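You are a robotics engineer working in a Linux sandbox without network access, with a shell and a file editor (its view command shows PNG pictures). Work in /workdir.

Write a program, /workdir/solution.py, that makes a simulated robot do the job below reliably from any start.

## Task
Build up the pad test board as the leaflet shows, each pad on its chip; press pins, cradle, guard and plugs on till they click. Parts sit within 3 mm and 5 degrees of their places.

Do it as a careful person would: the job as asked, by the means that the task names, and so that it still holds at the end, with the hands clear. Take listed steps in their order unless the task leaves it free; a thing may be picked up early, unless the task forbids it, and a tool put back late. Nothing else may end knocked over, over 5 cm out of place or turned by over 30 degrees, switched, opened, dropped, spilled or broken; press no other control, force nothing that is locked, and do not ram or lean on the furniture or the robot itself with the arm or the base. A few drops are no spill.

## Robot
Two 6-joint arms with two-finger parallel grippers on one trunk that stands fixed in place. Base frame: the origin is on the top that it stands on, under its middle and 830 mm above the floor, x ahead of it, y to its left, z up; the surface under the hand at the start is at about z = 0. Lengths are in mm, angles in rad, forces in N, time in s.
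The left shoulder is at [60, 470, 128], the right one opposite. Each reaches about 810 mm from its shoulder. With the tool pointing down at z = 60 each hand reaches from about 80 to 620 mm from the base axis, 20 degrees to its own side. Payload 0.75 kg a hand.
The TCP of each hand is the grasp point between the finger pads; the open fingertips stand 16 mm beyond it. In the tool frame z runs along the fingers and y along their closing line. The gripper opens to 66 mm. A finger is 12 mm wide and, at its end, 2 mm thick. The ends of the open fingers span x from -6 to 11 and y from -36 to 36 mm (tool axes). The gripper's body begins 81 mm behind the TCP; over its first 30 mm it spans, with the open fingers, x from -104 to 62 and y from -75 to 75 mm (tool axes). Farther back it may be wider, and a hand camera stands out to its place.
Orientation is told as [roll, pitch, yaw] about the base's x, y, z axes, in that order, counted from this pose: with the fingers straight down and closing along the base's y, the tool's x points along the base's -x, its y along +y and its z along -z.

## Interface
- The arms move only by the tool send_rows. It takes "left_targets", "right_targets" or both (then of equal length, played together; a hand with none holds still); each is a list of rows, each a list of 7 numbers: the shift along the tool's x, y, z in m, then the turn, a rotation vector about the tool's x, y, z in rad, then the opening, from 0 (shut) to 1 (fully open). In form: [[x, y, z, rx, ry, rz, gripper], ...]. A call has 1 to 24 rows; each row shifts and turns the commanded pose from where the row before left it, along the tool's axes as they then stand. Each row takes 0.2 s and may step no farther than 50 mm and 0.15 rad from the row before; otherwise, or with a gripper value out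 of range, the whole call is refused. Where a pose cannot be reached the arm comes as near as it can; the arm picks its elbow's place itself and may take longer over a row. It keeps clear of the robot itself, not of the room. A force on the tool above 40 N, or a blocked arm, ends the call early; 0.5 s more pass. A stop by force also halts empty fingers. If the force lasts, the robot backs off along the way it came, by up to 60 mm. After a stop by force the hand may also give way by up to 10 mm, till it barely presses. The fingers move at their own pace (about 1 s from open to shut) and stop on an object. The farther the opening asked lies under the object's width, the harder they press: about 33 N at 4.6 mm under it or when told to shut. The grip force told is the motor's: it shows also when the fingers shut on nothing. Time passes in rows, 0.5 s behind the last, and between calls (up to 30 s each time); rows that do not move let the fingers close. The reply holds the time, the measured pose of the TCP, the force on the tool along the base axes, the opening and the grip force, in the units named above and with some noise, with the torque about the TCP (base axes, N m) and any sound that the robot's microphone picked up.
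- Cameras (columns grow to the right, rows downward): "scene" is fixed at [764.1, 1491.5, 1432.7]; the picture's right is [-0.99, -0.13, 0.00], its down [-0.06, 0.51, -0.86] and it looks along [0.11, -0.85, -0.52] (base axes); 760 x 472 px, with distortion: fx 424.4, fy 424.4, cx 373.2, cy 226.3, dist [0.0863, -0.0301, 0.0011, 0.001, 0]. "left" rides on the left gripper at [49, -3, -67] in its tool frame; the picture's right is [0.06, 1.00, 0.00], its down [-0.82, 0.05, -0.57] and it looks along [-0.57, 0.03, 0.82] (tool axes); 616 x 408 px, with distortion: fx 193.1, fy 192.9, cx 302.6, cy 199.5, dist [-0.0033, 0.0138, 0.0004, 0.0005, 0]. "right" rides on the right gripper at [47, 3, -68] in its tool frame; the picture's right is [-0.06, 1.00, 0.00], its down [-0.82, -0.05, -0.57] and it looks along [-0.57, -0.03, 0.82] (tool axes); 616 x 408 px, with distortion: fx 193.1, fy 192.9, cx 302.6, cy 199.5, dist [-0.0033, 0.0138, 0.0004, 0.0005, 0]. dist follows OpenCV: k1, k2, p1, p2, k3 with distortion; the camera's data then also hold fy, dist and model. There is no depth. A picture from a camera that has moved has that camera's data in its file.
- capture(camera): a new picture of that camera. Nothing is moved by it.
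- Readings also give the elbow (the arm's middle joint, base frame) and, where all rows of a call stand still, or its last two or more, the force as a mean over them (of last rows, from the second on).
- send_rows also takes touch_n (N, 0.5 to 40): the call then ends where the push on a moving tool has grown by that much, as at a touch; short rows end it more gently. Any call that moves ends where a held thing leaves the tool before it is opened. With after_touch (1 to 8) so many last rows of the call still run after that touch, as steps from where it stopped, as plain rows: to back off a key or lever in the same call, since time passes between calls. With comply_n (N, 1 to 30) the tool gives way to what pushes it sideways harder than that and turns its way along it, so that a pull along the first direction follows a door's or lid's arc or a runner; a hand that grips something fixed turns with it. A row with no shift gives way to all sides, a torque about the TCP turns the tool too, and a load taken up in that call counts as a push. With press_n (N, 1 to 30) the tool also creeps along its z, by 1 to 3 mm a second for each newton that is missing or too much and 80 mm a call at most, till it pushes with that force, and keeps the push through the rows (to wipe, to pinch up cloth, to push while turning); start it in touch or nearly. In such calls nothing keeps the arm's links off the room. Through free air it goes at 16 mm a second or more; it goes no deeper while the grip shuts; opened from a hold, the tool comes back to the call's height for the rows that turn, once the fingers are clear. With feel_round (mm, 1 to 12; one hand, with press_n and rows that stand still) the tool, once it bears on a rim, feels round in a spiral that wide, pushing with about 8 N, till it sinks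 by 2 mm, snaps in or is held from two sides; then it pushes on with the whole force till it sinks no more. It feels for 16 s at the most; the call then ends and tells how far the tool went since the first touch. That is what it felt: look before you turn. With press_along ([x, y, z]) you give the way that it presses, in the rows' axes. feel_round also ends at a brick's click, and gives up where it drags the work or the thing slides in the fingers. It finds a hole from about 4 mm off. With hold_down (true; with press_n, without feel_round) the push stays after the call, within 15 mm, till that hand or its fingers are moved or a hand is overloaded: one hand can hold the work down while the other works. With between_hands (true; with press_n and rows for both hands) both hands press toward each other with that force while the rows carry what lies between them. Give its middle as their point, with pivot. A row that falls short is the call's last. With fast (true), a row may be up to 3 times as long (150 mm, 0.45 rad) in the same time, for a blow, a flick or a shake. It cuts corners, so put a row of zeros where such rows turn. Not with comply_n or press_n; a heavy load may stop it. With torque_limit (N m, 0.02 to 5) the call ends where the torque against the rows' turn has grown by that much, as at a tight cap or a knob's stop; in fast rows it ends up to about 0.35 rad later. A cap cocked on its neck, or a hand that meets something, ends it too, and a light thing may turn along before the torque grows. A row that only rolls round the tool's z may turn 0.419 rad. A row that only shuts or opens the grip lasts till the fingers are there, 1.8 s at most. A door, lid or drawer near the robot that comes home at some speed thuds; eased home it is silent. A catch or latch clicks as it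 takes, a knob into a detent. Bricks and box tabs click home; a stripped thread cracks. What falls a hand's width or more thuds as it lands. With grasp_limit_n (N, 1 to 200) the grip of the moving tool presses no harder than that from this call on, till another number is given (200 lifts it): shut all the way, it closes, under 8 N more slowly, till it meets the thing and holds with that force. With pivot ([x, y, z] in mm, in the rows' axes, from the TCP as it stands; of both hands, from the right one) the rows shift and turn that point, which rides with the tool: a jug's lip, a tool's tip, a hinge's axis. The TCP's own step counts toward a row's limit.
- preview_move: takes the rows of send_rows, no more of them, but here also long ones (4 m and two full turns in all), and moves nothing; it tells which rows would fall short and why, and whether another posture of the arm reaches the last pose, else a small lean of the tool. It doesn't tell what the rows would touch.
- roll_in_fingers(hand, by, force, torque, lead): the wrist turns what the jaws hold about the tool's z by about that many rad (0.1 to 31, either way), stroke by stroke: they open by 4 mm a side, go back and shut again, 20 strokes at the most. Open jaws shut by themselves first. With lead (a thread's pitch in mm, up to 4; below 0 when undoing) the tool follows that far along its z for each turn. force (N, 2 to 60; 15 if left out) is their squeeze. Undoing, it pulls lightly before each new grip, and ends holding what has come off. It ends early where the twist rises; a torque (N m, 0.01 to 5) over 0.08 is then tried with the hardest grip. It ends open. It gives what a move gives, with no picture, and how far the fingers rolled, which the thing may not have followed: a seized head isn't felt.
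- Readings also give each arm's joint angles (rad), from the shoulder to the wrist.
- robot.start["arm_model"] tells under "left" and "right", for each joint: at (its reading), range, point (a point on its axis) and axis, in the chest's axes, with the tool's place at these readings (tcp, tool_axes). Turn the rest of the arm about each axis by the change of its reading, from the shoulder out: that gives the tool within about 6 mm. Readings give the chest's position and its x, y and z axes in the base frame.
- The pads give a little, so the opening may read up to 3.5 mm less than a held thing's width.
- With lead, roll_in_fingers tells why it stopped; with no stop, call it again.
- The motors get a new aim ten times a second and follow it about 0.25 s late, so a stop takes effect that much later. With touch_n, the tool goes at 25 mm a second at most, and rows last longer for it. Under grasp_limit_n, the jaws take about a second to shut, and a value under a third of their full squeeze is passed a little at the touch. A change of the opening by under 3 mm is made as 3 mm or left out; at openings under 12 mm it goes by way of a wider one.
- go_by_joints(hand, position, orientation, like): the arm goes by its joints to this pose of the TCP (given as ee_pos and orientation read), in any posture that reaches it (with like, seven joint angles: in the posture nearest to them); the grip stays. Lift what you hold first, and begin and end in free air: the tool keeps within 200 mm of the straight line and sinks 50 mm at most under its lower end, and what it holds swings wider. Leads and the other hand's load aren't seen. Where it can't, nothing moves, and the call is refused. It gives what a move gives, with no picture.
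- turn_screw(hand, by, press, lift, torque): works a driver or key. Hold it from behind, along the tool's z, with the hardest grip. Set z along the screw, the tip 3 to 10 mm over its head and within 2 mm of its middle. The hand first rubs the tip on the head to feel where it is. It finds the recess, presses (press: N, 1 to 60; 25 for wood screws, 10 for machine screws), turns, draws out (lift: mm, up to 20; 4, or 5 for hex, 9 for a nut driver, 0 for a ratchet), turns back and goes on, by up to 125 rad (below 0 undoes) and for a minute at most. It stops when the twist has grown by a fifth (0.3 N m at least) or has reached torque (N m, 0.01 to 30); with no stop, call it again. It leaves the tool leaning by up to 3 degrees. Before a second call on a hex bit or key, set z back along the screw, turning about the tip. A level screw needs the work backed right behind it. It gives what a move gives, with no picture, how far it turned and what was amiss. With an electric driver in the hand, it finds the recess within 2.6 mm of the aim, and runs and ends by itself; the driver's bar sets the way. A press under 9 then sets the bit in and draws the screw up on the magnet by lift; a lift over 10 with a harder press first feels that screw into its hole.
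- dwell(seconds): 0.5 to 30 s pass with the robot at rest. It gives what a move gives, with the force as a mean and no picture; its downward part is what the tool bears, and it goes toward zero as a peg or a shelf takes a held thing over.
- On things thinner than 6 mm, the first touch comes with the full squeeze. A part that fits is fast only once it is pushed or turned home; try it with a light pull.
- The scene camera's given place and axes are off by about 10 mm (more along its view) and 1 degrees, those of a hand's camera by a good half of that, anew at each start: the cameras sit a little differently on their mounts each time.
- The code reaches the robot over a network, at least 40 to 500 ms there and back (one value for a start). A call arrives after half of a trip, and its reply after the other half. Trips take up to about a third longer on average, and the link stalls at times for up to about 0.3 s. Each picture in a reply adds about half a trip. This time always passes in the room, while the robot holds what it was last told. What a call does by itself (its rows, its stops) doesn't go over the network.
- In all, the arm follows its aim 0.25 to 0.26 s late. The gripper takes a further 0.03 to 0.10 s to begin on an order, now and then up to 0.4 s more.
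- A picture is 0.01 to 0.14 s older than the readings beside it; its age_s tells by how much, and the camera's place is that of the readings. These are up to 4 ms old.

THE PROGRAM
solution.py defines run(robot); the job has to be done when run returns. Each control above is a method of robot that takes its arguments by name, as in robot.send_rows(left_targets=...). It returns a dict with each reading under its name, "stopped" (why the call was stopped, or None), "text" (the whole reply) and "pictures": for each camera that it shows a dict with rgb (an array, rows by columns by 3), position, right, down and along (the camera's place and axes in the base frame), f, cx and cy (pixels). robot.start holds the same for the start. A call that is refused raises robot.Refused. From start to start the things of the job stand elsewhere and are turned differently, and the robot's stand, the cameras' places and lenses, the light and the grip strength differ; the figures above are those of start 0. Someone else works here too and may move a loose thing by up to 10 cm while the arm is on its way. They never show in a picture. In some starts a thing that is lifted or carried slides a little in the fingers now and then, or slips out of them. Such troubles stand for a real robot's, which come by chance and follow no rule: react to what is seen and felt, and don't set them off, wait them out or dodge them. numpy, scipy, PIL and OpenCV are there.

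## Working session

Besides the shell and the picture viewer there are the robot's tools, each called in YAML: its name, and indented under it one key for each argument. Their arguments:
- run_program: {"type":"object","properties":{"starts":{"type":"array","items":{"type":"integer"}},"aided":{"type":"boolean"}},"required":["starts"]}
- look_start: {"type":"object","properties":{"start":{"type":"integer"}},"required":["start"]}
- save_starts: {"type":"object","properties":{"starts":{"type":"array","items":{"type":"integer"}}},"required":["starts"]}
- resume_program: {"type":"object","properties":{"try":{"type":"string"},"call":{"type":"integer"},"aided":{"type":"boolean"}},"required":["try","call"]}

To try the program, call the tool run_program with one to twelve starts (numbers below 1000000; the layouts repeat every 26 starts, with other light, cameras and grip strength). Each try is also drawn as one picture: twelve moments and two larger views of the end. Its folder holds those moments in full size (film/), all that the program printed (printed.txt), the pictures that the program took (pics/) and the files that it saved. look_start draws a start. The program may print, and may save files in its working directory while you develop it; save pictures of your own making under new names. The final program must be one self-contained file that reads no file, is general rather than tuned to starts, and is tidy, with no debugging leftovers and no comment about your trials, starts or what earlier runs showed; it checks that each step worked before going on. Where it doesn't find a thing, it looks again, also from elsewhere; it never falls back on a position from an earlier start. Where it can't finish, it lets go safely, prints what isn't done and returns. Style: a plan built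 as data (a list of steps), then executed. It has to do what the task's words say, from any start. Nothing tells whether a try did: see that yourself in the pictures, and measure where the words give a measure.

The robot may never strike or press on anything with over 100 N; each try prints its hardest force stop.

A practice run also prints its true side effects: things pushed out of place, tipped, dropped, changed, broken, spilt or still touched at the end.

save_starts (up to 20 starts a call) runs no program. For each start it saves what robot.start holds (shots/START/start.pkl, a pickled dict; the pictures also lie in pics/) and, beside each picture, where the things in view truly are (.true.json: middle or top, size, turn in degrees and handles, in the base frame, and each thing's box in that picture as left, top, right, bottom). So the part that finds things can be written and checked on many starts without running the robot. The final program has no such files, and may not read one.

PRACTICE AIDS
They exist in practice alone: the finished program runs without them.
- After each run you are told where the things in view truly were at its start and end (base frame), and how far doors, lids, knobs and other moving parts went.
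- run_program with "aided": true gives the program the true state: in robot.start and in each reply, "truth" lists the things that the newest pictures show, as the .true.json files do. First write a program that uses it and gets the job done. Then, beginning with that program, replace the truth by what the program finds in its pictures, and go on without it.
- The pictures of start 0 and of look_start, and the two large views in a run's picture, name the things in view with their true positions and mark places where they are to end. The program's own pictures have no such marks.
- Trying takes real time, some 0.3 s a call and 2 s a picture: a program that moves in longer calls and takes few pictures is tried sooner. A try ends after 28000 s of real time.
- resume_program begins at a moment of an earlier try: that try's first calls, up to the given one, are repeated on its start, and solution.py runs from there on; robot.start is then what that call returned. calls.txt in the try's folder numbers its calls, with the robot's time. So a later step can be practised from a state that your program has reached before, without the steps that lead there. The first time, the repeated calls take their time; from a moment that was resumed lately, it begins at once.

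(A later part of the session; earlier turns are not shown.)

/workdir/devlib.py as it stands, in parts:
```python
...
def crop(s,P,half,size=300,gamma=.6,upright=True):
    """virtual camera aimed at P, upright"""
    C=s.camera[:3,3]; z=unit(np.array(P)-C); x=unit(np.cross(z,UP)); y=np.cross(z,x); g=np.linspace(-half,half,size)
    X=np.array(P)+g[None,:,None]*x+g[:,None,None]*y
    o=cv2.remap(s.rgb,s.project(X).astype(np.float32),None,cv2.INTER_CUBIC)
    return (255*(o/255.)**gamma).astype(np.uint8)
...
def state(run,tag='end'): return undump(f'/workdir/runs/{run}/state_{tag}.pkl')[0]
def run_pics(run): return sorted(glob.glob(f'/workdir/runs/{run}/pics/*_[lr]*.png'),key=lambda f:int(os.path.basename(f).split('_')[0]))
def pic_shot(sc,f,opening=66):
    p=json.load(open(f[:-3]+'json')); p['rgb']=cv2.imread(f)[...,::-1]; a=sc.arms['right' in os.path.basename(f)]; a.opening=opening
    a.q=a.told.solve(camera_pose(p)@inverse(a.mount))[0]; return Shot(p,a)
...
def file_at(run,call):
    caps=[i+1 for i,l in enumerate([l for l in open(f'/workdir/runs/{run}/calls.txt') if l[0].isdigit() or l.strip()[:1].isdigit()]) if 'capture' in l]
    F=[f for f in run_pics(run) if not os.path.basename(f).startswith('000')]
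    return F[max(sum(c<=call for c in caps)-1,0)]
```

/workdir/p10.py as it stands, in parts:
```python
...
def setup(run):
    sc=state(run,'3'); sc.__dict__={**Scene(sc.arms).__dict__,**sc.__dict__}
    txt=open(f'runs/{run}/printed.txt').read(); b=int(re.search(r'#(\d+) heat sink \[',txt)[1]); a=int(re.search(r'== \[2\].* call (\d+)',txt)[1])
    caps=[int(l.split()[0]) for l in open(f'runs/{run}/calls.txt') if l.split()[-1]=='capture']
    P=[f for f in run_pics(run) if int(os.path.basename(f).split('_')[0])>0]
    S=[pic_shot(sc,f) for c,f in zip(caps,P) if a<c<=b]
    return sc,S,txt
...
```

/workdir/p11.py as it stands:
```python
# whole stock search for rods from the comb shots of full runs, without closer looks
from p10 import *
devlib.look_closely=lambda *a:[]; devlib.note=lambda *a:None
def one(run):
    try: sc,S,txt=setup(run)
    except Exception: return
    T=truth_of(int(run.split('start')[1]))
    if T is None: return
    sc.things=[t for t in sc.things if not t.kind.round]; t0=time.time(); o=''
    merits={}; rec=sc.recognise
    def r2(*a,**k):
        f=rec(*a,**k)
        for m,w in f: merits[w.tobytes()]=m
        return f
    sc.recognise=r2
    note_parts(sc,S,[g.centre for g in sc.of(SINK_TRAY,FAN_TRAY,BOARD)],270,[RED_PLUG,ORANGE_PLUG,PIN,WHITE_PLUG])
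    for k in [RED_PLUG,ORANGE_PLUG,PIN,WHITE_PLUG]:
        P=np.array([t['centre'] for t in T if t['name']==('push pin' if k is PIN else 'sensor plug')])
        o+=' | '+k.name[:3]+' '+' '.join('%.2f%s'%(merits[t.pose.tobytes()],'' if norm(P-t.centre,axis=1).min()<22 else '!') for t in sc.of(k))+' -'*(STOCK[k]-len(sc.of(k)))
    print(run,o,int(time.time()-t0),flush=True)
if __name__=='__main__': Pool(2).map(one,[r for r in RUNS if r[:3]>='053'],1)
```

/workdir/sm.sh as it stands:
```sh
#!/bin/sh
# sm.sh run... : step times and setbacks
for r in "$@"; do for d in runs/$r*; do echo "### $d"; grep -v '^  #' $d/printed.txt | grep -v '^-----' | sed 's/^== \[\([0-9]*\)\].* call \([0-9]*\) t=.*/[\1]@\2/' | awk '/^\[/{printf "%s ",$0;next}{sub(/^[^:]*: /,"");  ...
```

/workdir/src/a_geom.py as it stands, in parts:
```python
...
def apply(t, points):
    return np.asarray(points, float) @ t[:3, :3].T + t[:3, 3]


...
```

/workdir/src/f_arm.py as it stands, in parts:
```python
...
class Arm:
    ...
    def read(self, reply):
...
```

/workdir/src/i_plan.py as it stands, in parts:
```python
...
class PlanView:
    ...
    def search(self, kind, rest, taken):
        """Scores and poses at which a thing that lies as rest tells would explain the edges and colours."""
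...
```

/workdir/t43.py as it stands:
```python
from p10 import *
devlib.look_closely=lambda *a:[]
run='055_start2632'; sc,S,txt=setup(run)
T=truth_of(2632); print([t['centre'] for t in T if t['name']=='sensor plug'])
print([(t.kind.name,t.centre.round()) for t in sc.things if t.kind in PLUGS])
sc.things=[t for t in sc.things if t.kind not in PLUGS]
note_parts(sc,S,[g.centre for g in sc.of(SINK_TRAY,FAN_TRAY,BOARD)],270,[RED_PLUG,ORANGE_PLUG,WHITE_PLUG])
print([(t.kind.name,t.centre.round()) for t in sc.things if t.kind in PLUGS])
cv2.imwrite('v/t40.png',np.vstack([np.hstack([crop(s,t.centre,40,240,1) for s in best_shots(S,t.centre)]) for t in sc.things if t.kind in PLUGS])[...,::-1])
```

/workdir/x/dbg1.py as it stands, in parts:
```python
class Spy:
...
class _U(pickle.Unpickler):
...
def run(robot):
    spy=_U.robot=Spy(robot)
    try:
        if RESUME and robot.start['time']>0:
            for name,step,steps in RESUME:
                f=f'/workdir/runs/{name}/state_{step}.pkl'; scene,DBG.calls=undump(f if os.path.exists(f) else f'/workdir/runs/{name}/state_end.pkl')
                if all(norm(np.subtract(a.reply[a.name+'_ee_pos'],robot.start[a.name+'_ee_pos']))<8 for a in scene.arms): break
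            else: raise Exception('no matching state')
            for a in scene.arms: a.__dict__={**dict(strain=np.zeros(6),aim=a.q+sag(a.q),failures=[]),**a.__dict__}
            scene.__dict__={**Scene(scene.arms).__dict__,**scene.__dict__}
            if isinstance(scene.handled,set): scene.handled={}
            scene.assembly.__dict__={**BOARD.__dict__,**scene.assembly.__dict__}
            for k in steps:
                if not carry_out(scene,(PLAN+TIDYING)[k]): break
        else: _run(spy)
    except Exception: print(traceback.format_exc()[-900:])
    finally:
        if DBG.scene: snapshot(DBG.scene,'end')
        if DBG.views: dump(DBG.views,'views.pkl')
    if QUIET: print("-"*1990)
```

View /workdir/v/t40.png

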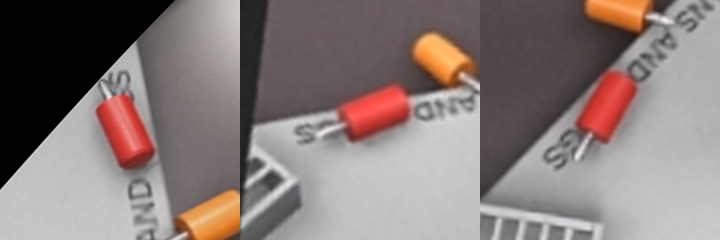

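```bash
cd /workdir && sed -i 's/^run=.055_start2632.; sc,S,txt=setup(run)$/&; sc.examined=[]/' t43.py; time OPENBLAS_NUM_THREADS=1 python t43.py >/dev/null; python -c "import threadpoolctl" ; python -c "
import numpy; numpy.show_config()" | grep -i -A3 '"blas"' | head; cat build.sh
```

```text
    "blas": {
      "name": "scipy-openblas",
      "found": true,
      "version": "0.3.30",
#!/bin/sh
# build.sh            : final solution.py (lines marked #D stripped)
# build.sh d ["[(run,step,steps),...]"] : debug build; when resumed, goes on from the matching runs/<run>/state_<step>.pkl
cd /workdir
if [ "$1" = d ]; then
  { cat x/dbg0.py; echo "RESUME=${2:-None}; QUIET=${QUIET:-1}"; cat src/*.py x/dbg1.py $EXTRA; } > solution.py
else
  cat src/*.py | grep -v '#D$' > solution.py
fi
python -c "import ast;ast.parse(open('/workdir/solution.py').read())"
real	0m33.114s
user	0m31.922s
sys	0m1.180s
Traceback (most recent call last):
  File "<string>", line 1, in <module>
    import threadpoolctl
ModuleNotFoundError: No module named 'threadpoolctl'
numpy/__config__.py:155: UserWarning: Install `pyyaml` for better output
  warnings.warn("Install `pyyaml` for better output", stacklevel=1)
```

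```bash
cd /workdir && sed -i '1i import os; os.environ["OPENBLAS_NUM_THREADS"]="1"' devlib.py && python - <<'EOF'
s=open('x/dbg1.py').read()
s=s.replace("    spy=_U.robot=Spy(robot)\n","    spy=_U.robot=Spy(robot); print({k:v for k,v in os.environ.items() if 'THREAD' in k},cv2.getNumThreads())\n")
open('x/dbg1.py','w').write(s)
EOF
./build.sh d; KEEP=1 python smoke.py 050_start20 3 7 16 2>&1 | egrep "setback|Error|MB|real|Trace"
```

```text
setback 3 the blue pad doesn't sit right
setback 7 the pin doesn't sit right
setback 16 the white plug isn't where it was
MB 295
```

save_starts:
  starts: [2663,2639,2665]

```text
shots/2663: start.pkl, pics/000_scene.true.json, pics/000_right.true.json, pics/000_left.true.json
shots/2639: start.pkl, pics/000_scene.true.json, pics/000_right.true.json, pics/000_left.true.json
shots/2665: start.pkl, pics/000_scene.true.json, pics/000_right.true.json, pics/000_left.true.json
```

run_program:
  starts: [2663,2614,2615,2617,2619,2620,2623,2625]

```text
start 2663: the program ran to its end; ended at 3513 s after 1866 calls; force stops 0; side effects: none; picture: runs/063_start2663/film.png
truly, at the start (base frame, mm): pad test board middle [357.0, 33.0, 22.0], turned 140.0 degrees; gap pad middle [219.0, -230.0, 19.0], turned 12.0 degrees; gap pad middle [283.0, -216.0, 18.0], turned 12.0 degrees; gap pad middle [156.0, -243.0, 20.0], turned 12.0 degrees; heat sink middle [204.0, -154.0, 23.0], turned 12.0 degrees; cooling fan middle [443.0, 153.0, 18.0], turned -165.0 degrees; cooling fan middle [581.0, 339.0, 18.0], turned -69.0 degrees; push pin middle [248.0, -85.0, 14.0], turned 136.0 degrees; push pin middle [90.0, -227.0, 9.0], turned 137.0 degrees; push pin middle [212.0, -75.0, 32.0], turned 12.0 degrees; push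 pin middle [174.0, -108.0, 14.0], turned 141.0 degrees; fan cradle middle [579.0, 73.0, 19.0], turned -98.0 degrees; fan guard middle [721.0, 210.0, 12.0], turned 53.0 degrees; sensor plug middle [492.0, 131.0, 14.0], turned 93.0 degrees; sensor plug middle [389.0, 245.0, 6.0], turned 121.0 degrees; sensor plug middle [635.0, 268.0, 14.0], turned 16.0 degrees
truly, at the end (base frame, mm): pad test board middle [357.0, 33.0, 22.0], turned 140.0 degrees; heat sink middle [349.0, 25.0, 47.0], turned -40.0 degrees; cooling fan middle [367.0, 10.0, 75.0], turned -129.0 degrees; cooling fan middle [333.0, 38.0, 75.0], turned -130.0 degrees; push pin middle [389.0, -32.0, 43.0], turned -54.0 degrees; push pin middle [287.0, 52.0, 44.0], turned 21.0 degrees; push pin middle [412.0, -4.0, 43.0], turned 71.0 degrees; push pin middle [310.0, 80.0, 43.0], turned -158.0 degrees; fan cradle middle [349.0, 25.0, 61.0], turned 140.0 degrees; fan guard middle [349.0, 25.0, 80.0], turned 140.0 degrees; sensor plug middle [413.0, 38.0, 38.0], turned 37.0 degrees; sensor plug middle [351.0, 89.0, 38.0], turned 41.0 degrees; test board leaflet middle [190.0, 261.0, 133.0], turned 37.0 degrees; table sign middle [622.0, 580.0, 55.0], turned -41.0 degrees
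k 46s cpu 3s 309MB
== [] lay down what is held call 1824 t=3410
  #1825 ok 1s cpu 0s 309MB
== [18] put the leaflet back call 1825 t=3413
  #1836 leaflet 0.58 659 [-12 -4.28 0 0 -0 -0.07]
  #1836 way 25.00 [26 249 128] [-1 -0.87 2.25 -0.16 1.21 1.82]
  #1841 gripped 2.50 [-3.3 0 3.2]
  #1852 set 2.50 [0.8 -2 4] [1.09 -0.02 -2.94]
  #1864 leaflet 0.62 742 [-0.96 3.97 -0 -0.01 -0 0.07]
  #1866 ok 39s cpu 2s 309MB
== [19] take the hands away call 1866 t=3513
  #1866 ok 0s cpu 0s 309MB
The board is built up.
-------------------------------------------------------------------------------------------------------------------------------------------------------------------------------------------------------------------------------------------------------------------------------------------------------------------------------------------------------------------------------------------------------------------------------------------------------------------------------------------------------------------------------------------------------------------------------------------------------------------------------------------------------------------------------------------------------------------------------------------------------------------------------------------------------------------------------------------------------------------------------------------------------------------------------------------------------------------------------------------------------------------------------------------------------------------------------------------------------------------------------------------------------------------------------------------------------------------------------------------------------------------------------------------------------------------------------------------------------------------------------------------------------------------------------------------------------------------------------------------------------------------------------------------------------------------------------------------------------------------------------------------------------------------------------------------------------------------------------------------------------------------------------------------------------------------------------------------------------------------------------------------------------------------------------------------------------------------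---------------------------------------------------------------------------------------------------

start 2614: the program ran to its end; ended at 2387 s after 1406 calls; force stops 0; side effects: none; picture: runs/063_start2614/film.png
truly, at the start (base frame, mm): pad test board middle [248.0, 62.0, 22.0], turned -153.0 degrees; gap pad middle [233.0, 333.0, 19.0], turned -100.0 degrees; gap pad middle [221.0, 269.0, 18.0], turned -100.0 degrees; gap pad middle [244.0, 397.0, 20.0], turned -100.0 degrees; heat sink middle [294.0, 292.0, 23.0], turned -94.0 degrees; cooling fan middle [314.0, -130.0, 18.0], turned -159.0 degrees; cooling fan middle [226.0, -225.0, 18.0], turned 49.0 degrees; push pin middle [202.0, 346.0, 14.0], turned 10.0 degrees; push pin middle [317.0, 409.0, 14.0], turned 171.0 degrees; push pin middle [393.0, 408.0, 14.0], turned -29.0 degrees; push pin middle [435.0, 263.0, 6.0], turned -177.0 degrees; fan cradle middle [222.0, -135.0, 20.0], turned -89.0 degrees; fan guard middle [219.0, -324.0, 16.0], turned -13.0 degrees; sensor plug middle [323.0, -73.0, 14.0], turned 87.0 degrees; sensor plug middle [353.0, -289.0, 14.0], turned -127.0 degrees; sensor plug middle [315.0, -373.0, 7.0], turned -110.0 degrees
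truly, at the end (base frame, mm): pad test board middle [248.0, 62.0, 22.0], turned -153.0 degrees; heat sink middle [254.0, 51.0, 47.0], turned -153.0 degrees; cooling fan middle [234.0, 40.0, 75.0], turned -153.0 degrees; cooling fan middle [274.0, 60.0, 75.0], turned 117.0 degrees; push pin middle [304.0, 97.0, 44.0], turned -119.0 degrees; push pin middle [186.0, 37.0, 44.0], turned 137.0 degrees; push pin middle [202.0, 5.0, 44.0], turned -132.0 degrees; fan cradle middle [254.0, 51.0, 61.0], turned -153.0 degrees; fan guard middle [254.0, 51.0, 80.0], turned -153.0 degrees; sensor plug middle [266.0, 114.0, 38.0], turned 68.0 degrees; sensor plug middle [230.0, 96.0, 38.0], turned -146.0 degrees; sensor plug middle [194.0, 78.0, 38.0], turned -154.0 degrees; table sign middle [520.0, -500.0, 55.0], turned -176.0 degrees; heat sink board middle [297.0, 321.0, 13.0], turned -100.0 degrees; fan board middle [278.0, -199.0, 13.0], turned -89.0 degrees
truly, parts that move: seventh island drawer slides from 0 (shut) to 360 (open) mm: 0 at the start, 0 to 0 on the way, 0 at the end
 in [0 0] 0.13 [1.06 -0.49 0.13]
  #1392 TEXT left heard: snap
  #1392 pushed -0.72 1 [-0.7 -5.8 20] [1.07 -0.43 -0.72]
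  #1402 board 0.58 1836 [0.96 -0.97 0.17 -0.88 -0.4 -0.06]
  #1402 mounted 0.65 0.38 256 [0.33 -0.71 -1.83 -1.12 0.42 0]
  #1402 ok 98s cpu 6s 323MB
== [] lay down what is held call 1402 t=2371
  #1403 ok 1s cpu 0s 323MB
== [18] put the leaflet back call 1403 t=2374
  #1403 ok 0s cpu 0s 323MB
== [19] take the hands away call 1403 t=2374
  #1406 ok 4s cpu 0s 323MB
The board is built up.
----------------------------------------------------------------------------------------------------------------------------------------------------------------------------------------------------------------------------------------------------------------------------------------------------------------------------------------------------------------------------------------------------------------------------------------------------------------------------------------------------------------------------------------------------------------------------------------------------------------------------------------------------------------------------------------------------------------------------------------------------------------------------------------------------------------------------------------------------------------------------------------------------------------------------------------------------------------------------------------------------------------------------------------------------------------------------------------------------------------------------------------------------------------------------------------------------------------------------------------------------------------------------------------------------------------------------------------------------------------------------------------------------------------------------------------------------------------------------------------------------------------------------------------------------------------------------------------------------------------------------------------------------------------------------------------------------------------------------------------------------------------------------------------------------------------------------------------------------------------------------------------------------------------------------------------------------------------------------------------------------------------------------------------------------------------------

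start 2615: the program ran to its end; ended at 3155 s after 1608 calls; force stops 0; side effects: none; picture: runs/063_start2615/film.png
truly, at the start (base frame, mm): pad test board middle [367.0, 30.0, 22.0], turned -44.0 degrees; gap pad middle [231.0, -198.0, 19.0], turned 45.0 degrees; gap pad middle [277.0, -151.0, 18.0], turned 45.0 degrees; heat sink middle [177.0, -143.0, 23.0], turned 45.0 degrees; cooling fan middle [505.0, 190.0, 18.0], turned 48.0 degrees; cooling fan middle [562.0, 253.0, 18.0], turned 48.0 degrees; push pin middle [357.0, -97.0, 6.0], turned 84.0 degrees; fan cradle middle [559.0, 77.0, 20.0], turned -80.0 degrees; fan guard middle [634.0, 219.0, 16.0], turned 48.0 degrees; sensor plug middle [664.0, 184.0, 14.0], turned -77.0 degrees; heat sink board middle [185.0, -152.0, 13.0], turned 45.0 degrees; test board leaflet middle [277.0, 305.0, 133.0], turned 44.0 degrees; fan board middle [548.0, 205.0, 13.0], turned 48.0 degrees; seventh island drawer middle [451.0, -211.0, -171.0], slid to 0.0 (shut 0.0, open 360.0); table sign middle [622.0, 580.0, 55.0], turned -41.0 degrees
truly, at the end (base frame, mm): pad test board middle [367.0, 30.0, 22.0], turned -44.0 degrees; heat sink middle [375.0, 40.0, 47.0], turned 136.0 degrees; cooling fan middle [360.0, 55.0, 75.0], turned 46.0 degrees; cooling fan middle [391.0, 25.0, 75.0], turned 46.0 degrees; push pin middle [435.0, 7.0, 43.0], turned -122.0 degrees; push pin middle [411.0, -19.0, 43.0], turned -79.0 degrees; fan cradle middle [375.0, 40.0, 61.0], turned -44.0 degrees; fan guard middle [375.0, 40.0, 80.0], turned -44.0 degrees; sensor plug middle [311.0, 30.0, 38.0], turned -95.0 degrees; sensor plug middle [340.0, 2.0, 38.0], turned 12.0 degrees; sensor plug middle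 [369.0, -25.0, 38.0], turned 157.0 degrees; test board leaflet middle [275.0, 312.0, 133.0], turned 45.0 degrees; table sign middle [622.0, 580.0, 55.0], turned -41.0 degrees
truly, parts that move: seventh island drawer slides from 0 (shut) to 360 (open) mm: 0 at the start, 0 to 0 on the way, 0 at the end; sixth island drawer slides from 0 (shut) to 360 (open) mm: 0 at the start, 0 to 0 on the way, 0 at the end
38MB
== [] lay down what is held call 1567 t=3046
  #1568 ok 1s cpu 0s 338MB
== [18] put the leaflet back call 1568 t=3049
  #1580 leaflet 0.52 783 [-6.58 -6.52 0 0.01 -0 -0.3]
  #1580 way 25.00 [-49 271 128] [-1.74 -0.77 2.21 0.19 1.21 1.26]
  #1584 gripped 2.50 [-2.2 -2 4.7]
  #1594 set 2.50 [6.3 -2.9 5.5] [1.44 1.5 -3.37]
  #1607 leaflet 0.46 817 [0.73 5.93 -0.01 -0.03 0.01 0.91]
  #1608 ok 41s cpu 2s 338MB
== [19] take the hands away call 1608 t=3154
  #1608 ok 0s cpu 0s 338MB
The board is built up.
----------------------------------------------------------------------------------------------------------------------------------------------------------------------------------------------------------------------------------------------------------------------------------------------------------------------------------------------------------------------------------------------------------------------------------------------------------------------------------------------------------------------------------------------------------------------------------------------------------------------------------------------------------------------------------------------------------------------------------------------------------------------------------------------------------------------------------------------------------------------------------------------------------------------------------------------------------------------------------------------------------------------------------------------------------------------------------------------------------------------------------------------------------------------------------------------------------------------------------------------------------------------------------------------------------------------------------------------------------------------------------------------------------------------------------------------------------------------------------------------------------------------------------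------------------------------------------------------------------------------------------------------------------------------------------------------------------------------------------------------------------------------------------------------------------------------------------------------------------------------------------------------------------------------------------------------------------------------------------------------------------------------------------------------------------------------------

start 2617: the program ran to its end; ended at 2948 s after 1667 calls; force stops 0; side effects: none; picture: runs/063_start2617/film.png
truly, at the start (base frame, mm): pad test board middle [340.0, -4.0, 22.0], turned -44.0 degrees; gap pad middle [226.0, -199.0, 19.0], turned 53.0 degrees; gap pad middle [265.0, -147.0, 18.0], turned 53.0 degrees; gap pad middle [187.0, -251.0, 20.0], turned 53.0 degrees; heat sink middle [129.0, -216.0, 23.0], turned -118.0 degrees; cooling fan middle [580.0, 327.0, 18.0], turned 55.0 degrees; cooling fan middle [609.0, 266.0, 18.0], turned -143.0 degrees; push pin middle [268.0, -40.0, 6.0], turned 123.0 degrees; push pin middle [200.0, -58.0, 14.0], turned 177.0 degrees; fan cradle middle [573.0, 150.0, 20.0], turned 149.0 degrees; fan guard middle [704.0, 240.0, 14.0], turned -177.0 degrees; sensor plug middle [450.0, 79.0, 6.0], turned 122.0 degrees; sensor plug middle [421.0, 195.0, 14.0], turned 1.0 degrees; sensor plug middle [470.0, 173.0, 14.0], turned 32.0 degrees; test board leaflet middle [236.0, 289.0, 133.0], turned 51.0 degrees; fan board middle [546.0, 230.0, 13.0], turned 47.0 degrees
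truly, at the end (base frame, mm): pad test board middle [340.0, -4.0, 22.0], turned -44.0 degrees; heat sink middle [348.0, 5.0, 47.0], turned 136.0 degrees; cooling fan middle [332.0, 21.0, 75.0], turned 46.0 degrees; cooling fan middle [364.0, -10.0, 75.0], turned -134.0 degrees; push pin middle [409.0, -28.0, 43.0], turned -94.0 degrees; push pin middle [384.0, -54.0, 43.0], turned -70.0 degrees; fan cradle middle [348.0, 5.0, 61.0], turned 136.0 degrees; fan guard middle [348.0, 5.0, 80.0], turned 136.0 degrees; sensor plug middle [284.0, -4.0, 38.0], turned 30.0 degrees; sensor plug middle [313.0, -32.0, 38.0], turned -173.0 degrees; sensor plug middle [342.0, -59.0, 38.0], turned -155.0 degrees; test board leaflet middle [232.0, 293.0, 133.0], turned 50.0 degrees; table sign middle [622.0, 580.0, 55.0], turned -41.0 degrees; fan board middle [546.0, 230.0, 13.0], turned 47.0 degrees
truly, parts that move: sixth island drawer slides from 0 (shut) to 360 (open) mm: 0 at the start, 0 to 0 on the way, 0 at the end; seventh island drawer slides from 0 (shut) to 360 (open) mm: 0 at the start, 0 to 0 on the way, 0 at the end
== [] lay down what is held call 1622 t=2845
  #1623 ok 1s cpu 0s 334MB
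== [18] put the leaflet back call 1623 t=2848
  #1635 leaflet 0.67 651 [-0.48 -0.83 -0 -0.01 -0 -0.26]
  #1635 way 25.00 [22 257 129] [-1.3 -0.85 2.24 -0.08 1.28 1.83]
  #1639 gripped 2.50 [1.3 -0.5 5.4]
  #1653 set 2.50 [-3.1 -0.4 6.6] [0.08 -0.34 -2.89]
  #1665 leaflet 0.59 792 [-0.71 5.03 -0.01 -0.03 -0 0.09]
  #1667 ok 40s cpu 1s 334MB
== [19] take the hands away call 1667 t=2948
  #1667 ok 0s cpu 0s 334MB
The board is built up.
-------------------------------------------------------------------------------------------------------------------------------------------------------------------------------------------------------------------------------------------------------------------------------------------------------------------------------------------------------------------------------------------------------------------------------------------------------------------------------------------------------------------------------------------------------------------------------------------------------------------------------------------------------------------------------------------------------------------------------------------------------------------------------------------------------------------------------------------------------------------------------------------------------------------------------------------------------------------------------------------------------------------------------------------------------------------------------------------------------------------------------------------------------------------------------------------------------------------------------------------------------------------------------------------------------------------------------------------------------------------------------------------------------------------------------------------------------------------------------------------------------------------------------------------------------------------------------------------------------------------------------------------------------------------------------------------------------------------------------------------------------------------------------------------------------------------------------------------------------------------------------------------------------------------------------------------------------------------------------------------------------------------------------------------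---------------------------

start 2619: the program ran to its end; ended at 2478 s after 1428 calls; force stops 2, the hardest at 40 N; side effects: none; picture: runs/063_start2619/film.png
truly, at the start (base frame, mm): pad test board middle [240.0, 20.0, 22.0], turned -90.0 degrees; gap pad middle [202.0, 276.0, 19.0], turned -85.0 degrees; gap pad middle [208.0, 212.0, 18.0], turned -85.0 degrees; gap pad middle [196.0, 341.0, 20.0], turned -85.0 degrees; heat sink middle [279.0, 283.0, 23.0], turned -85.0 degrees; cooling fan middle [265.0, -162.0, 18.0], turned 114.0 degrees; cooling fan middle [278.0, -230.0, 18.0], turned -92.0 degrees; push pin middle [333.0, 257.0, 14.0], turned -91.0 degrees; fan cradle middle [148.0, -156.0, 18.0], turned -78.0 degrees; fan guard middle [205.0, -313.0, 16.0], turned -90.0 degrees; sensor plug middle [142.0, -265.0, 9.0], turned -115.0 degrees; sensor plug middle [317.0, -115.0, 14.0], turned 51.0 degrees; sensor plug middle [271.0, -365.0, 14.0], turned -100.0 degrees; test board leaflet middle [547.0, 7.0, 133.0], turned -79.0 degrees; heat sink board middle [267.0, 282.0, 13.0], turned -85.0 degrees; fan board middle [260.0, -245.0, 13.0], turned -90.0 degrees
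truly, at the end (base frame, mm): pad test board middle [240.0, 19.0, 22.0], turned -90.0 degrees; heat sink middle [251.0, 20.0, 47.0], turned -90.0 degrees; cooling fan middle [251.0, 42.0, 75.0], turned -180.0 degrees; cooling fan middle [251.0, -2.0, 75.0], turned -90.0 degrees; push pin middle [234.0, -47.0, 43.0], turned -165.0 degrees; push pin middle [233.0, 85.0, 43.0], turned 45.0 degrees; push pin middle [269.0, 86.0, 44.0], turned -17.0 degrees; push pin middle [270.0, -46.0, 43.0], turned -173.0 degrees; fan cradle middle [251.0, 20.0, 61.0], turned -90.0 degrees; fan guard middle [251.0, 20.0, 80.0], turned -90.0 degrees; sensor plug middle [201.0, 19.0, 38.0], turned -154.0 degrees; sensor plug middle [201.0, -21.0, 38.0], turned -151.0 degrees; table sign middle [470.0, -550.0, 55.0], turned -176.0 degrees; heat sink board middle [267.0, 282.0, 13.0], turned -85.0 degrees; fan board middle [260.0, -245.0, 13.0], turned -90.0 degrees
truly, parts that move: seventh island drawer slides from 0 (shut) to 360 (open) mm: 0 at the start, 0 to 0 on the way, 0 at the end; sixth island drawer slides from 0 (shut) to 360 (open) mm: 0 at the start, 0 to 0 on the way, 0 at the end
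0 in [0 0] 2.37 [-0.56 -0.17 2.37]
  #1415 TEXT right heard: snap
  #1415 pushed 1.17 1 [-3.7 -5.1 21] [-0.52 -0.24 1.17]
  #1424 board 0.63 1683 [-0.06 0.08 0.07 0.02 -0.2 -0.14]
  #1424 mounted 0.60 0.38 293 [-1.67 -0.26 0.21 0.51 3.03 0]
  #1424 ok 56s cpu 4s 318MB
== [] lay down what is held call 1424 t=2464
  #1425 ok 1s cpu 0s 318MB
== [18] put the leaflet back call 1425 t=2466
  #1425 ok 0s cpu 0s 318MB
== [19] take the hands away call 1425 t=2466
  #1428 ok 4s cpu 0s 318MB
The board is built up.
-------------------------------------------------------------------------------------------------------------------------------------------------------------------------------------------------------------------------------------------------------------------------------------------------------------------------------------------------------------------------------------------------------------------------------------------------------------------------------------------------------------------------------------------------------------------------------------------------------------------------------------------------------------------------------------------------------------------------------------------------------------------------------------------------------------------------------------------------------------------------------------------------------------------------------------------------------------------------------------------------------------------------------------------------------------------------------------------------------------------------------------------------------------------------------------------------------------------------------------------------------------------------------------------------------------------------------------------------------------------------------------------------------------------------------------------------------------------------------------------------------------------------------------------------------------------------------------------------------------------------------------------------------------------------------------------------------------------------------------------------------------------------------------------------------------------------------------------------------------------------------------------------------------------------------------------------------------------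---------------------------------------------------------------------------------------------------

start 2620: the program ran to its end; ended at 2395 s after 1582 calls; force stops 0; side effects: none; picture: runs/063_start2620/film.png
truly, at the start (base frame, mm): pad test board middle [431.0, 111.0, 22.0], turned 130.0 degrees; gap pad middle [295.0, -133.0, 19.0], turned 55.0 degrees; gap pad middle [332.0, -80.0, 18.0], turned 55.0 degrees; gap pad middle [258.0, -186.0, 20.0], turned 55.0 degrees; heat sink middle [232.0, -89.0, 23.0], turned 55.0 degrees; cooling fan middle [787.0, 299.0, 18.0], turned -26.0 degrees; cooling fan middle [642.0, 334.0, 18.0], turned 45.0 degrees; push pin middle [310.0, -12.0, 14.0], turned 37.0 degrees; push pin middle [313.0, -190.0, 12.0], turned 6.0 degrees; push pin middle [292.0, -215.0, 13.0], turned -34.0 degrees; fan cradle middle [698.0, 244.0, 20.0], turned 123.0 degrees; fan guard middle [689.0, 388.0, 16.0], turned -34.0 degrees; sensor plug middle [437.0, 222.0, 7.0], turned -165.0 degrees; sensor plug middle [646.0, 102.0, 6.0], turned -93.0 degrees; sensor plug middle [503.0, 178.0, 6.0], turned -162.0 degrees; heat sink board middle [242.0, -96.0, 13.0], turned 55.0 degrees
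truly, at the end (base frame, mm): pad test board middle [430.0, 111.0, 22.0], turned 130.0 degrees; heat sink middle [421.0, 104.0, 47.0], turned -50.0 degrees; cooling fan middle [435.0, 87.0, 75.0], turned 41.0 degrees; cooling fan middle [407.0, 121.0, 75.0], turned 41.0 degrees; push pin middle [477.0, 65.0, 43.0], turned 120.0 degrees; push pin middle [450.0, 42.0, 43.0], turned -110.0 degrees; push pin middle [392.0, 166.0, 43.0], turned -121.0 degrees; fan cradle middle [421.0, 104.0, 61.0], turned 130.0 degrees; fan guard middle [421.0, 104.0, 80.0], turned -50.0 degrees; sensor plug middle [486.0, 106.0, 38.0], turned 120.0 degrees; sensor plug middle [460.0, 136.0, 38.0], turned -118.0 degrees; sensor plug middle [434.0, 167.0, 38.0], turned -149.0 degrees; test board leaflet middle [268.0, 329.0, 133.0], turned 46.0 degrees
truly, parts that move: seventh island drawer slides from 0 (shut) to 360 (open) mm: 0 at the start, 0 to 0 on the way, 0 at the end
cpu 4s 309MB
== [] lay down what is held call 1537 t=2296
  #1538 ok 1s cpu 0s 309MB
== [18] put the leaflet back call 1538 t=2298
  #1549 leaflet 0.47 681 [0.03 6.58 0 0 -0 0.03]
  #1549 way 25.00 [-44 243 128] [-1.86 -0.86 2.24 0.27 1.27 1.12]
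  #1554 gripped 2.70 [-0.7 -1.2 3.1]
  #1567 set 2.70 [5.1 1.4 4.1] [1 1.21 -3.79]
  #1580 leaflet 0.62 847 [-0.37 3.68 -0.01 -0.03 0 0.28]
  #1582 ok 45s cpu 2s 309MB
== [19] take the hands away call 1582 t=2395
  #1582 ok 0s cpu 0s 309MB
The board is built up.
----------------------------------------------------------------------------------------------------------------------------------------------------------------------------------------------------------------------------------------------------------------------------------------------------------------------------------------------------------------------------------------------------------------------------------------------------------------------------------------------------------------------------------------------------------------------------------------------------------------------------------------------------------------------------------------------------------------------------------------------------------------------------------------------------------------------------------------------------------------------------------------------------------------------------------------------------------------------------------------------------------------------------------------------------------------------------------------------------------------------------------------------------------------------------------------------------------------------------------------------------------------------------------------------------------------------------------------------------------------------------------------------------------------------------------------------------------------------------------------------------------------------------------------------------------------------------------------------------------------------------------------------------------------------------------------------------------------------------------------------------------------------------------------------------------------------------------------------------------------------------------------------------------------------------------------------------------------------------------------------------------------------------------------------------------------------

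start 2623: the program ran to its end; ended at 2889 s after 1665 calls; force stops 3, the hardest at 40 N; side effects: none; picture: runs/063_start2623/film.png
truly, at the start (base frame, mm): pad test board middle [453.0, 85.0, 22.0], turned 45.0 degrees; gap pad middle [311.0, -148.0, 19.0], turned 39.0 degrees; gap pad middle [361.0, -107.0, 18.0], turned 39.0 degrees; gap pad middle [260.0, -189.0, 20.0], turned 39.0 degrees; heat sink middle [263.0, -88.0, 23.0], turned 39.0 degrees; cooling fan middle [523.0, 227.0, 18.0], turned 93.0 degrees; cooling fan middle [646.0, 432.0, 18.0], turned -126.0 degrees; push pin middle [234.0, 49.0, 6.0], turned -29.0 degrees; push pin middle [296.0, 35.0, 14.0], turned -90.0 degrees; fan cradle middle [606.0, 210.0, 20.0], turned 43.0 degrees; fan guard middle [704.0, 300.0, 16.0], turned 43.0 degrees; sensor plug middle [602.0, 346.0, 14.0], turned -14.0 degrees; sensor plug middle [745.0, 209.0, 7.0], turned -109.0 degrees; sensor plug middle [486.0, 284.0, 14.0], turned -89.0 degrees; heat sink board middle [270.0, -97.0, 13.0], turned 39.0 degrees; test board leaflet middle [185.0, 235.0, 133.0], turned 36.0 degrees
truly, at the end (base frame, mm): pad test board middle [451.0, 84.0, 22.0], turned 44.0 degrees; heat sink middle [444.0, 92.0, 47.0], turned -136.0 degrees; cooling fan middle [428.0, 78.0, 75.0], turned 44.0 degrees; cooling fan middle [460.0, 108.0, 75.0], turned -46.0 degrees; push pin middle [383.0, 60.0, 44.0], turned -169.0 degrees; push pin middle [408.0, 34.0, 43.0], turned -57.0 degrees; push pin middle [503.0, 125.0, 43.0], turned 148.0 degrees; push pin middle [478.0, 151.0, 44.0], turned 27.0 degrees; fan cradle middle [444.0, 92.0, 61.0], turned 44.0 degrees; fan guard middle [444.0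, 92.0, 80.0], turned -136.0 degrees; sensor plug middle [450.0, 28.0, 38.0], turned -79.0 degrees; test board leaflet middle [192.0, 247.0, 133.0], turned 36.0 degrees; fan board middle [617.0, 294.0, 13.0], turned 43.0 degrees
truly, parts that move: seventh island drawer slides from 0 (shut) to 360 (open) mm: 0 at the start, 0 to 0 on the way, 0 at the end; sixth island drawer slides from 0 (shut) to 360 (open) mm: 0 at the start, 0 to 0 on the way, 0 at the end
 [] lay down what is held call 1616 t=2772
  #1617 ok 1s cpu 0s 312MB
== [18] put the leaflet back call 1617 t=2774
  #1630 leaflet 0.66 542 [-2.26 -6.77 0 0.01 -0.01 0.24]
  #1630 way 25.00 [31 267 130] [-0.98 -0.81 2.23 -0.15 1.23 1.87]
  #1636 gripped 2.60 [-1 -0.8 -0.4]
  #1651 set 2.60 [-1.5 -0.8 -6.8] [-0.16 -0.72 -1.87]
  #1663 leaflet 0.57 673 [-2.76 3.66 -0.01 -0.02 0 0.02]
  #1665 ok 45s cpu 1s 312MB
== [19] take the hands away call 1665 t=2889
  #1665 ok 0s cpu 0s 312MB
The board is built up.
-----------------------------------------------------------------------------------------------------------------------------------------------------------------------------------------------------------------------------------------------------------------------------------------------------------------------------------------------------------------------------------------------------------------------------------------------------------------------------------------------------------------------------------------------------------------------------------------------------------------------------------------------------------------------------------------------------------------------------------------------------------------------------------------------------------------------------------------------------------------------------------------------------------------------------------------------------------------------------------------------------------------------------------------------------------------------------------------------------------------------------------------------------------------------------------------------------------------------------------------------------------------------------------------------------------------------------------------------------------------------------------------------------------------------------------------------------------------------------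-----------------------------------------------------------------------------------------------------------------------------------------------------------------------------------------------------------------------------------------------------------------------------------------------------------------------------------------------------------------------------------------------------------------------------------------------------------------------------------------------------------------------------------------------------------------------------------------

start 2625: the program ran to its end; ended at 3698 s after 1771 calls; force stops 0; side effects: none; picture: runs/063_start2625/film.png
truly, at the start (base frame, mm): pad test board middle [388.0, 15.0, 22.0], turned -131.0 degrees; gap pad middle [237.0, -194.0, 19.0], turned 45.0 degrees; gap pad middle [283.0, -148.0, 18.0], turned 45.0 degrees; gap pad middle [191.0, -240.0, 20.0], turned 45.0 degrees; heat sink middle [182.0, -140.0, 23.0], turned 45.0 degrees; cooling fan middle [448.0, 168.0, 18.0], turned -91.0 degrees; cooling fan middle [537.0, 230.0, 18.0], turned 180.0 degrees; push pin middle [274.0, -59.0, 10.0], turned 57.0 degrees; push pin middle [315.0, -176.0, 14.0], turned -43.0 degrees; push pin middle [308.0, -127.0, 14.0], turned 173.0 degrees; fan cradle middle [553.0, 131.0, 20.0], turned 49.0 degrees; fan guard middle [666.0, 254.0, 16.0], turned -129.0 degrees; sensor plug middle [655.0, 105.0, 6.0], turned -93.0 degrees; sensor plug middle [619.0, 381.0, 6.0], turned -86.0 degrees; sensor plug middle [653.0, 164.0, 14.0], turned -132.0 degrees; test board leaflet middle [190.0, 235.0, 133.0], turned 33.0 degrees
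truly, at the end (base frame, mm): pad test board middle [388.0, 15.0, 22.0], turned -131.0 degrees; heat sink middle [397.0, 7.0, 47.0], turned 49.0 degrees; cooling fan middle [383.0, -10.0, 75.0], turned -41.0 degrees; cooling fan middle [411.0, 24.0, 75.0], turned 139.0 degrees; push pin middle [427.0, 69.0, 43.0], turned 127.0 degrees; push pin middle [454.0, 45.0, 43.0], turned 106.0 degrees; push pin middle [367.0, -54.0, 44.0], turned -46.0 degrees; push pin middle [340.0, -31.0, 44.0], turned 140.0 degrees; fan cradle middle [397.0, 7.0, 61.0], turned -131.0 degrees; fan guard middle [398.0, 7.0, 80.0], turned -131.0 degrees; sensor plug middle [385.0, 71.0, 38.0], turned 37.0 degrees; sensor plug middle [332.0, 11.0, 38.0], turned -164.0 degrees; table sign middle [622.0, 580.0, 55.0], turned -41.0 degrees; test board leaflet middle [180.0, 236.0, 133.0], turned 34.0 degrees
truly, parts that move: seventh island drawer slides from 0 (shut) to 360 (open) mm: 0 at the start, 0 to 0 on the way, 0 at the end
== [] lay down what is held call 1727 t=3578
  #1728 ok 1s cpu 0s 310MB
== [18] put the leaflet back call 1728 t=3581
  #1740 leaflet 0.56 637 [8.98 5.71 0 -0 -0.01 0]
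  #1740 way 25.00 [5.11 265 129] [-1.16 -0.82 2.24 -0.05 1.22 1.56]
  #1744 gripped 2.50 [-0.5 -0.3 6.4]
  #1757 set 2.50 [-0.4 -4.3 3.6] [-0.49 -0.7 -2.91]
  #1769 leaflet 0.64 752 [-9.92 3.41 -0.01 -0.05 -0.01 0.89]
  #1771 ok 42s cpu 1s 310MB
== [19] take the hands away call 1771 t=3698
  #1771 ok 0s cpu 0s 310MB
The board is built up.
----------------------------------------------------------------------------------------------------------------------------------------------------------------------------------------------------------------------------------------------------------------------------------------------------------------------------------------------------------------------------------------------------------------------------------------------------------------------------------------------------------------------------------------------------------------------------------------------------------------------------------------------------------------------------------------------------------------------------------------------------------------------------------------------------------------------------------------------------------------------------------------------------------------------------------------------------------------------------------------------------------------------------------------------------------------------------------------------------------------------------------------------------------------------------------------------------------------------------------------------------------------------------------------------------------------------------------------------------------------------------------------------------------------------------------------------------------------------------------------------------------------------------------------------------------------------------------------------------------------------------------------------------------------------------------------------------------------------------------------------------------------------------------------------------------------------------------------------------------------------------------------------------------------------------------------------------------------------------------------------------------------------------------------------------------------------
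```

```bash
cd /workdir; ./sm.sh 063 | cut -c1-200; head -1 runs/063_start2663/printed.txt; grep -h "mounted" runs/063_*/printed.txt | awk '{print $3,$4}' | sort -n | head -5
```

```text
### runs/063_start2614
     ! '1', 'OMP_NUM_THREADS': '1'} 2
[0]@0 [1]@135 [2]@135 [3]@287 [4]@329 [5]@378 [6]@431 [7]@488 [8]@546 [9]@602 [10]@678 [11]@763 [12]@830 [13]@893 [14]@947 [15]@1022 [16]@1086 
     ! the white plug is held awkwardly
     ! the white plug is held awkwardly
     ! the white plug is held awkwardly
[17]@1296 []@1402 [18]@1403 [19]@1403 
     ! The board is built up.

### runs/063_start2615
     ! '1', 'OMP_NUM_THREADS': '1'} 2
[0]@0 [1]@135 [2]@196 [3]@435 [4]@477 [5]@522 [6]@562 [7]@623 [8]@684 [9]@744 [10]@840 [11]@904 [12]@978 [13]@1038 [14]@1207 [15]@1273 [16]@1414 [17]@1467 
     ! the orange plug is held awkwardly
[]@1567 [18]@1568 [19]@1608 
     ! The board is built up.

### runs/063_start2617
     ! '1', 'OMP_NUM_THREADS': '1'} 2
[0]@0 [1]@135 [2]@197 [3]@382 [4]@425 [5]@471 [6]@510 [7]@571 [8]@631 [9]@741 [10]@865 
     ! the pin doesn't show clearly
     ! the pin isn't where it was
     ! the fingers catch on something beside the pin
[11]@1105 [12]@1160 [13]@1214 [14]@1280 [15]@1353 [16]@1469 [17]@1548 []@1622 [18]@1623 [19]@1667 
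     ! The board is built up.

### runs/063_start2619
     ! '1', 'OMP_NUM_THREADS': '1'} 2
[0]@0 [1]@134 [2]@134 [3]@370 [4]@417 [5]@465 
     ! the yellow pad doesn't sit right
[6]@559 [7]@607 [8]@682 [9]@767 [10]@867 [11]@964 [12]@1030 [13]@1085 [14]@1136 [15]@1199 [16]@1272 [17]@1363 []@1424 [18]@1425 [19]@1425 
     ! The board is built up.

  #1328 STOPPED right stopped in row 2 (right hand): the force on the tool passed its limit at 40 N (the readings are from after the stop); the comman
  #1341 STOPPED right stopped in row 2 (right hand): the force on the tool passed its limit at 40 N (the readings are from after the stop); the comman
### runs/063_start2620
     ! '1', 'OMP_NUM_THREADS': '1'} 2
[0]@0 [1]@135 [2]@190 [3]@360 [4]@412 [5]@468 [6]@524 [7]@586 [8]@643 [9]@716 [10]@782 [11]@856 [12]@916 
     ! the fan isn't where it was
[13]@990 [14]@1155 [15]@1223 [16]@1323 [17]@1442 []@1537 [18]@1538 [19]@1582 
     ! The board is built up.

### runs/063_start2623
     ! '1', 'OMP_NUM_THREADS': '1'} 2
[0]@0 [1]@137 [2]@198 [3]@345 [4]@397 [5]@437 [6]@482 [7]@532 [8]@603 [9]@669 [10]@762 [11]@825 [12]@881 [13]@945 [14]@1006 [15]@1116 [16]@1280 [17]@1396 
     ! the orange plug doesn't sit right
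[]@1616 [18]@1617 [19]@1665 
     ! The board is built up.

  #1494 STOPPED right stopped in row 2 (right hand): the force on the tool passed its limit at 40 N (the readings are from after the stop); the comman
  #1505 STOPPED right stopped in row 2 (right hand): the force on the tool passed its limit at 40 N (the readings are from after the stop); the comman
  #1515 STOPPED right stopped in row 2 (right hand): the force on the tool passed its limit at 40 N (the readings are from after the stop); the comman
### runs/063_start2625
     ! '1', 'OMP_NUM_THREADS': '1'} 2
[0]@0 [1]@134 [2]@195 [3]@341 [4]@391 [5]@444 [6]@486 [7]@551 [8]@648 [9]@712 [10]@806 [11]@892 [12]@970 [13]@1022 
     ! the fan can't be held over its place
[14]@1133 [15]@1233 
     ! the red plug doesn't show clearly
     ! the red plug doesn't show clearly
     ! the red plug doesn't show clearly
     ! the red plug doesn't show clearly
[16]@1602 [17]@1657 []@1727 [18]@1728 [19]@1771 
     ! The board is built up.

### runs/063_start2663
     ! '1', 'OMP_NUM_THREADS': '1'} 2
[0]@0 [1]@133 [2]@195 [3]@376 [4]@419 [5]@484 [6]@534 [7]@597 [8]@673 [9]@767 
     ! the fingers catch on something beside the pin
[10]@978 
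     ! the fingers catch on something beside the pin
     ! the pin doesn't show clearly
     ! the pin can't be grasped
[11]@1180 [12]@1273 [13]@1325 [14]@1381 
     ! the guard isn't between the fingers
[15]@1552 [16]@1661 [17]@1756 []@1824 [18]@1825 [19]@1866 
     ! The board is built up.

{'OPENBLAS_NUM_THREADS': '1', 'OMP_NUM_THREADS': '1'} 2
0.40 0.85
0.47 0.85
0.47 1.00
0.50 1.00
0.50 1.00
```

View /workdir/runs/063_start2623/film.png

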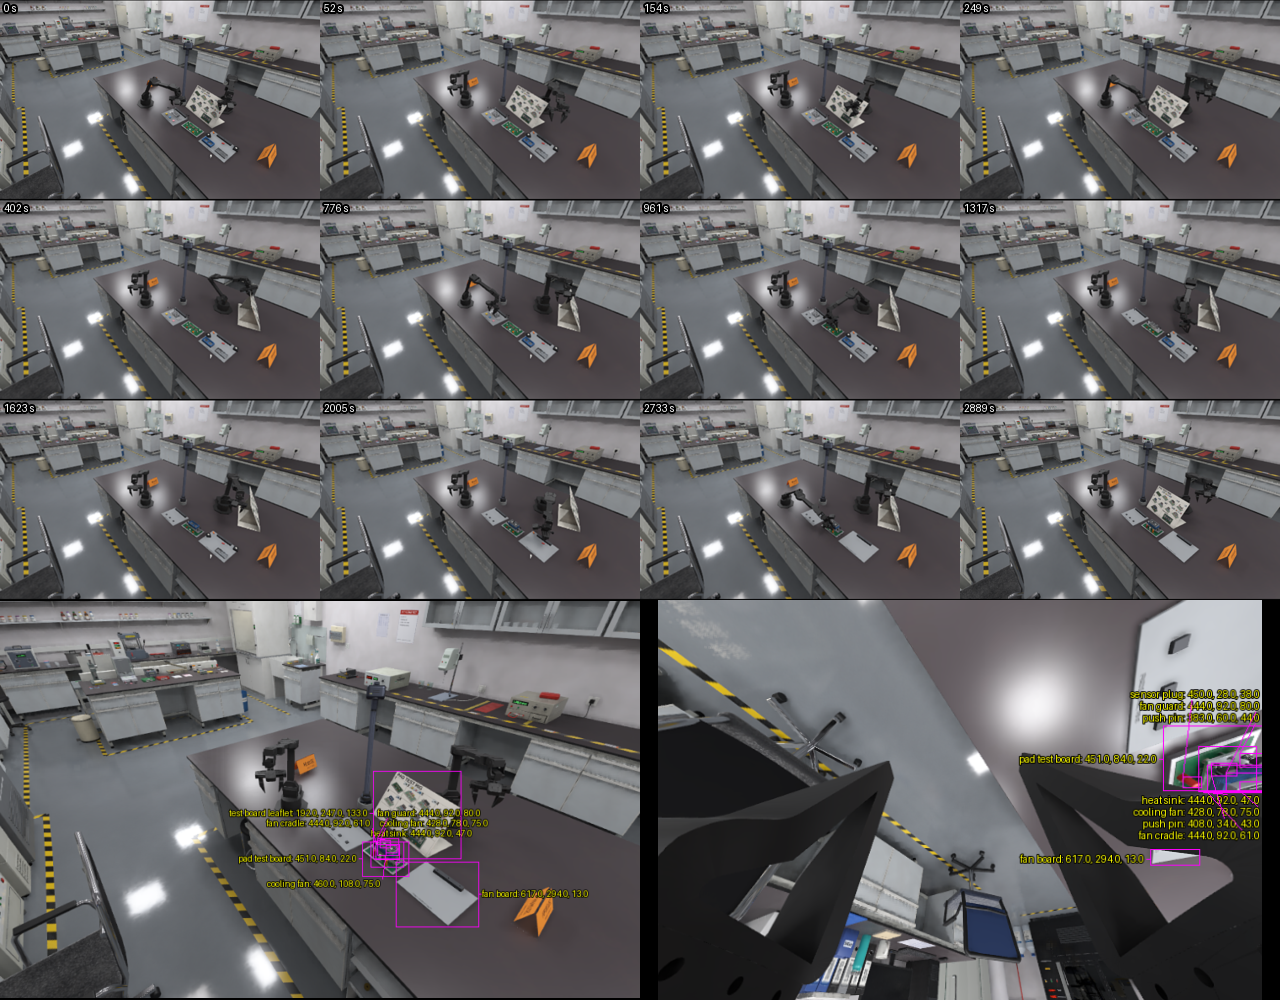

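```bash
cd /workdir && cat > fin.py <<'EOF'
# montage of the finished boards of a batch, with the clicks heard per step
from devlib import *
import sys,re
rows=[]
for run in [os.path.basename(r) for b in sys.argv[1:] for r in sorted(glob.glob(f'runs/{b}*'))]:
    txt=open(f'runs/{run}/printed.txt').read()
    m=re.search(r'== \[\] lay down what is held call (\d+)',txt)
    if not m: continue
    parts=re.split(r'== \[(\d*)\]',txt); snaps={k:t.count('heard: snap') for k,t in zip(parts[1::2],parts[2::2])}
    other=set(re.findall(r'heard: (.*)',txt))
    print(run,' '.join(f'{k}:{v}' for k,v in snaps.items() if v or k in '7 8 9 10 11 14 15 16 17'.split()),other)
    sc=state(run,'end'); F=[f for f in run_pics(run) if not os.path.basename(f).startswith('000')]; i=F.index(file_at(run,int(m[1])))
    T=[crop(pic_shot(sc,f),apply(sc.board.pose,(0,0,40)),95,320,.8) for f in F[i-1:i+1]]
    o=np.ascontiguousarray(np.hstack(T)); cv2.putText(o,run,(5,15),0,.5,(255,255,0)); rows.append(o)
rows+=[0*rows[0]]*(len(rows)%2)
cv2.imwrite('v/fin.png',np.vstack([np.hstack(rows[k:k+2]) for k in range(0,len(rows),2)])[...,::-1])
EOF
python fin.py 063
```

```text
063_start2614 7:1 8:1 9:1 10:1 11:1 14:1 15:1 16:1 17:1 {'snap'}
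063_start2615 7:1 8:1 9:1 10:1 11:1 14:1 15:1 16:1 17:1 {'snap'}
063_start2617 7:1 8:1 9:1 10:1 11:1 14:1 15:1 16:1 17:1 {'snap'}
063_start2619 7:1 8:1 9:1 10:1 11:1 14:1 15:1 16:1 17:1 {'snap'}
063_start2620 7:1 8:1 9:1 10:1 11:1 14:1 15:1 16:1 17:1 {'snap'}
063_start2623 7:1 8:1 9:1 10:1 11:1 14:1 15:1 16:1 17:1 {'pop', 'snap, snap', 'snap'}
063_start2625 7:1 8:1 9:1 10:1 11:1 14:1 15:1 16:1 17:1 {'snap'}
063_start2663 7:1 8:1 9:1 10:1 11:1 14:1 15:1 16:1 17:1 {'snap'}
```

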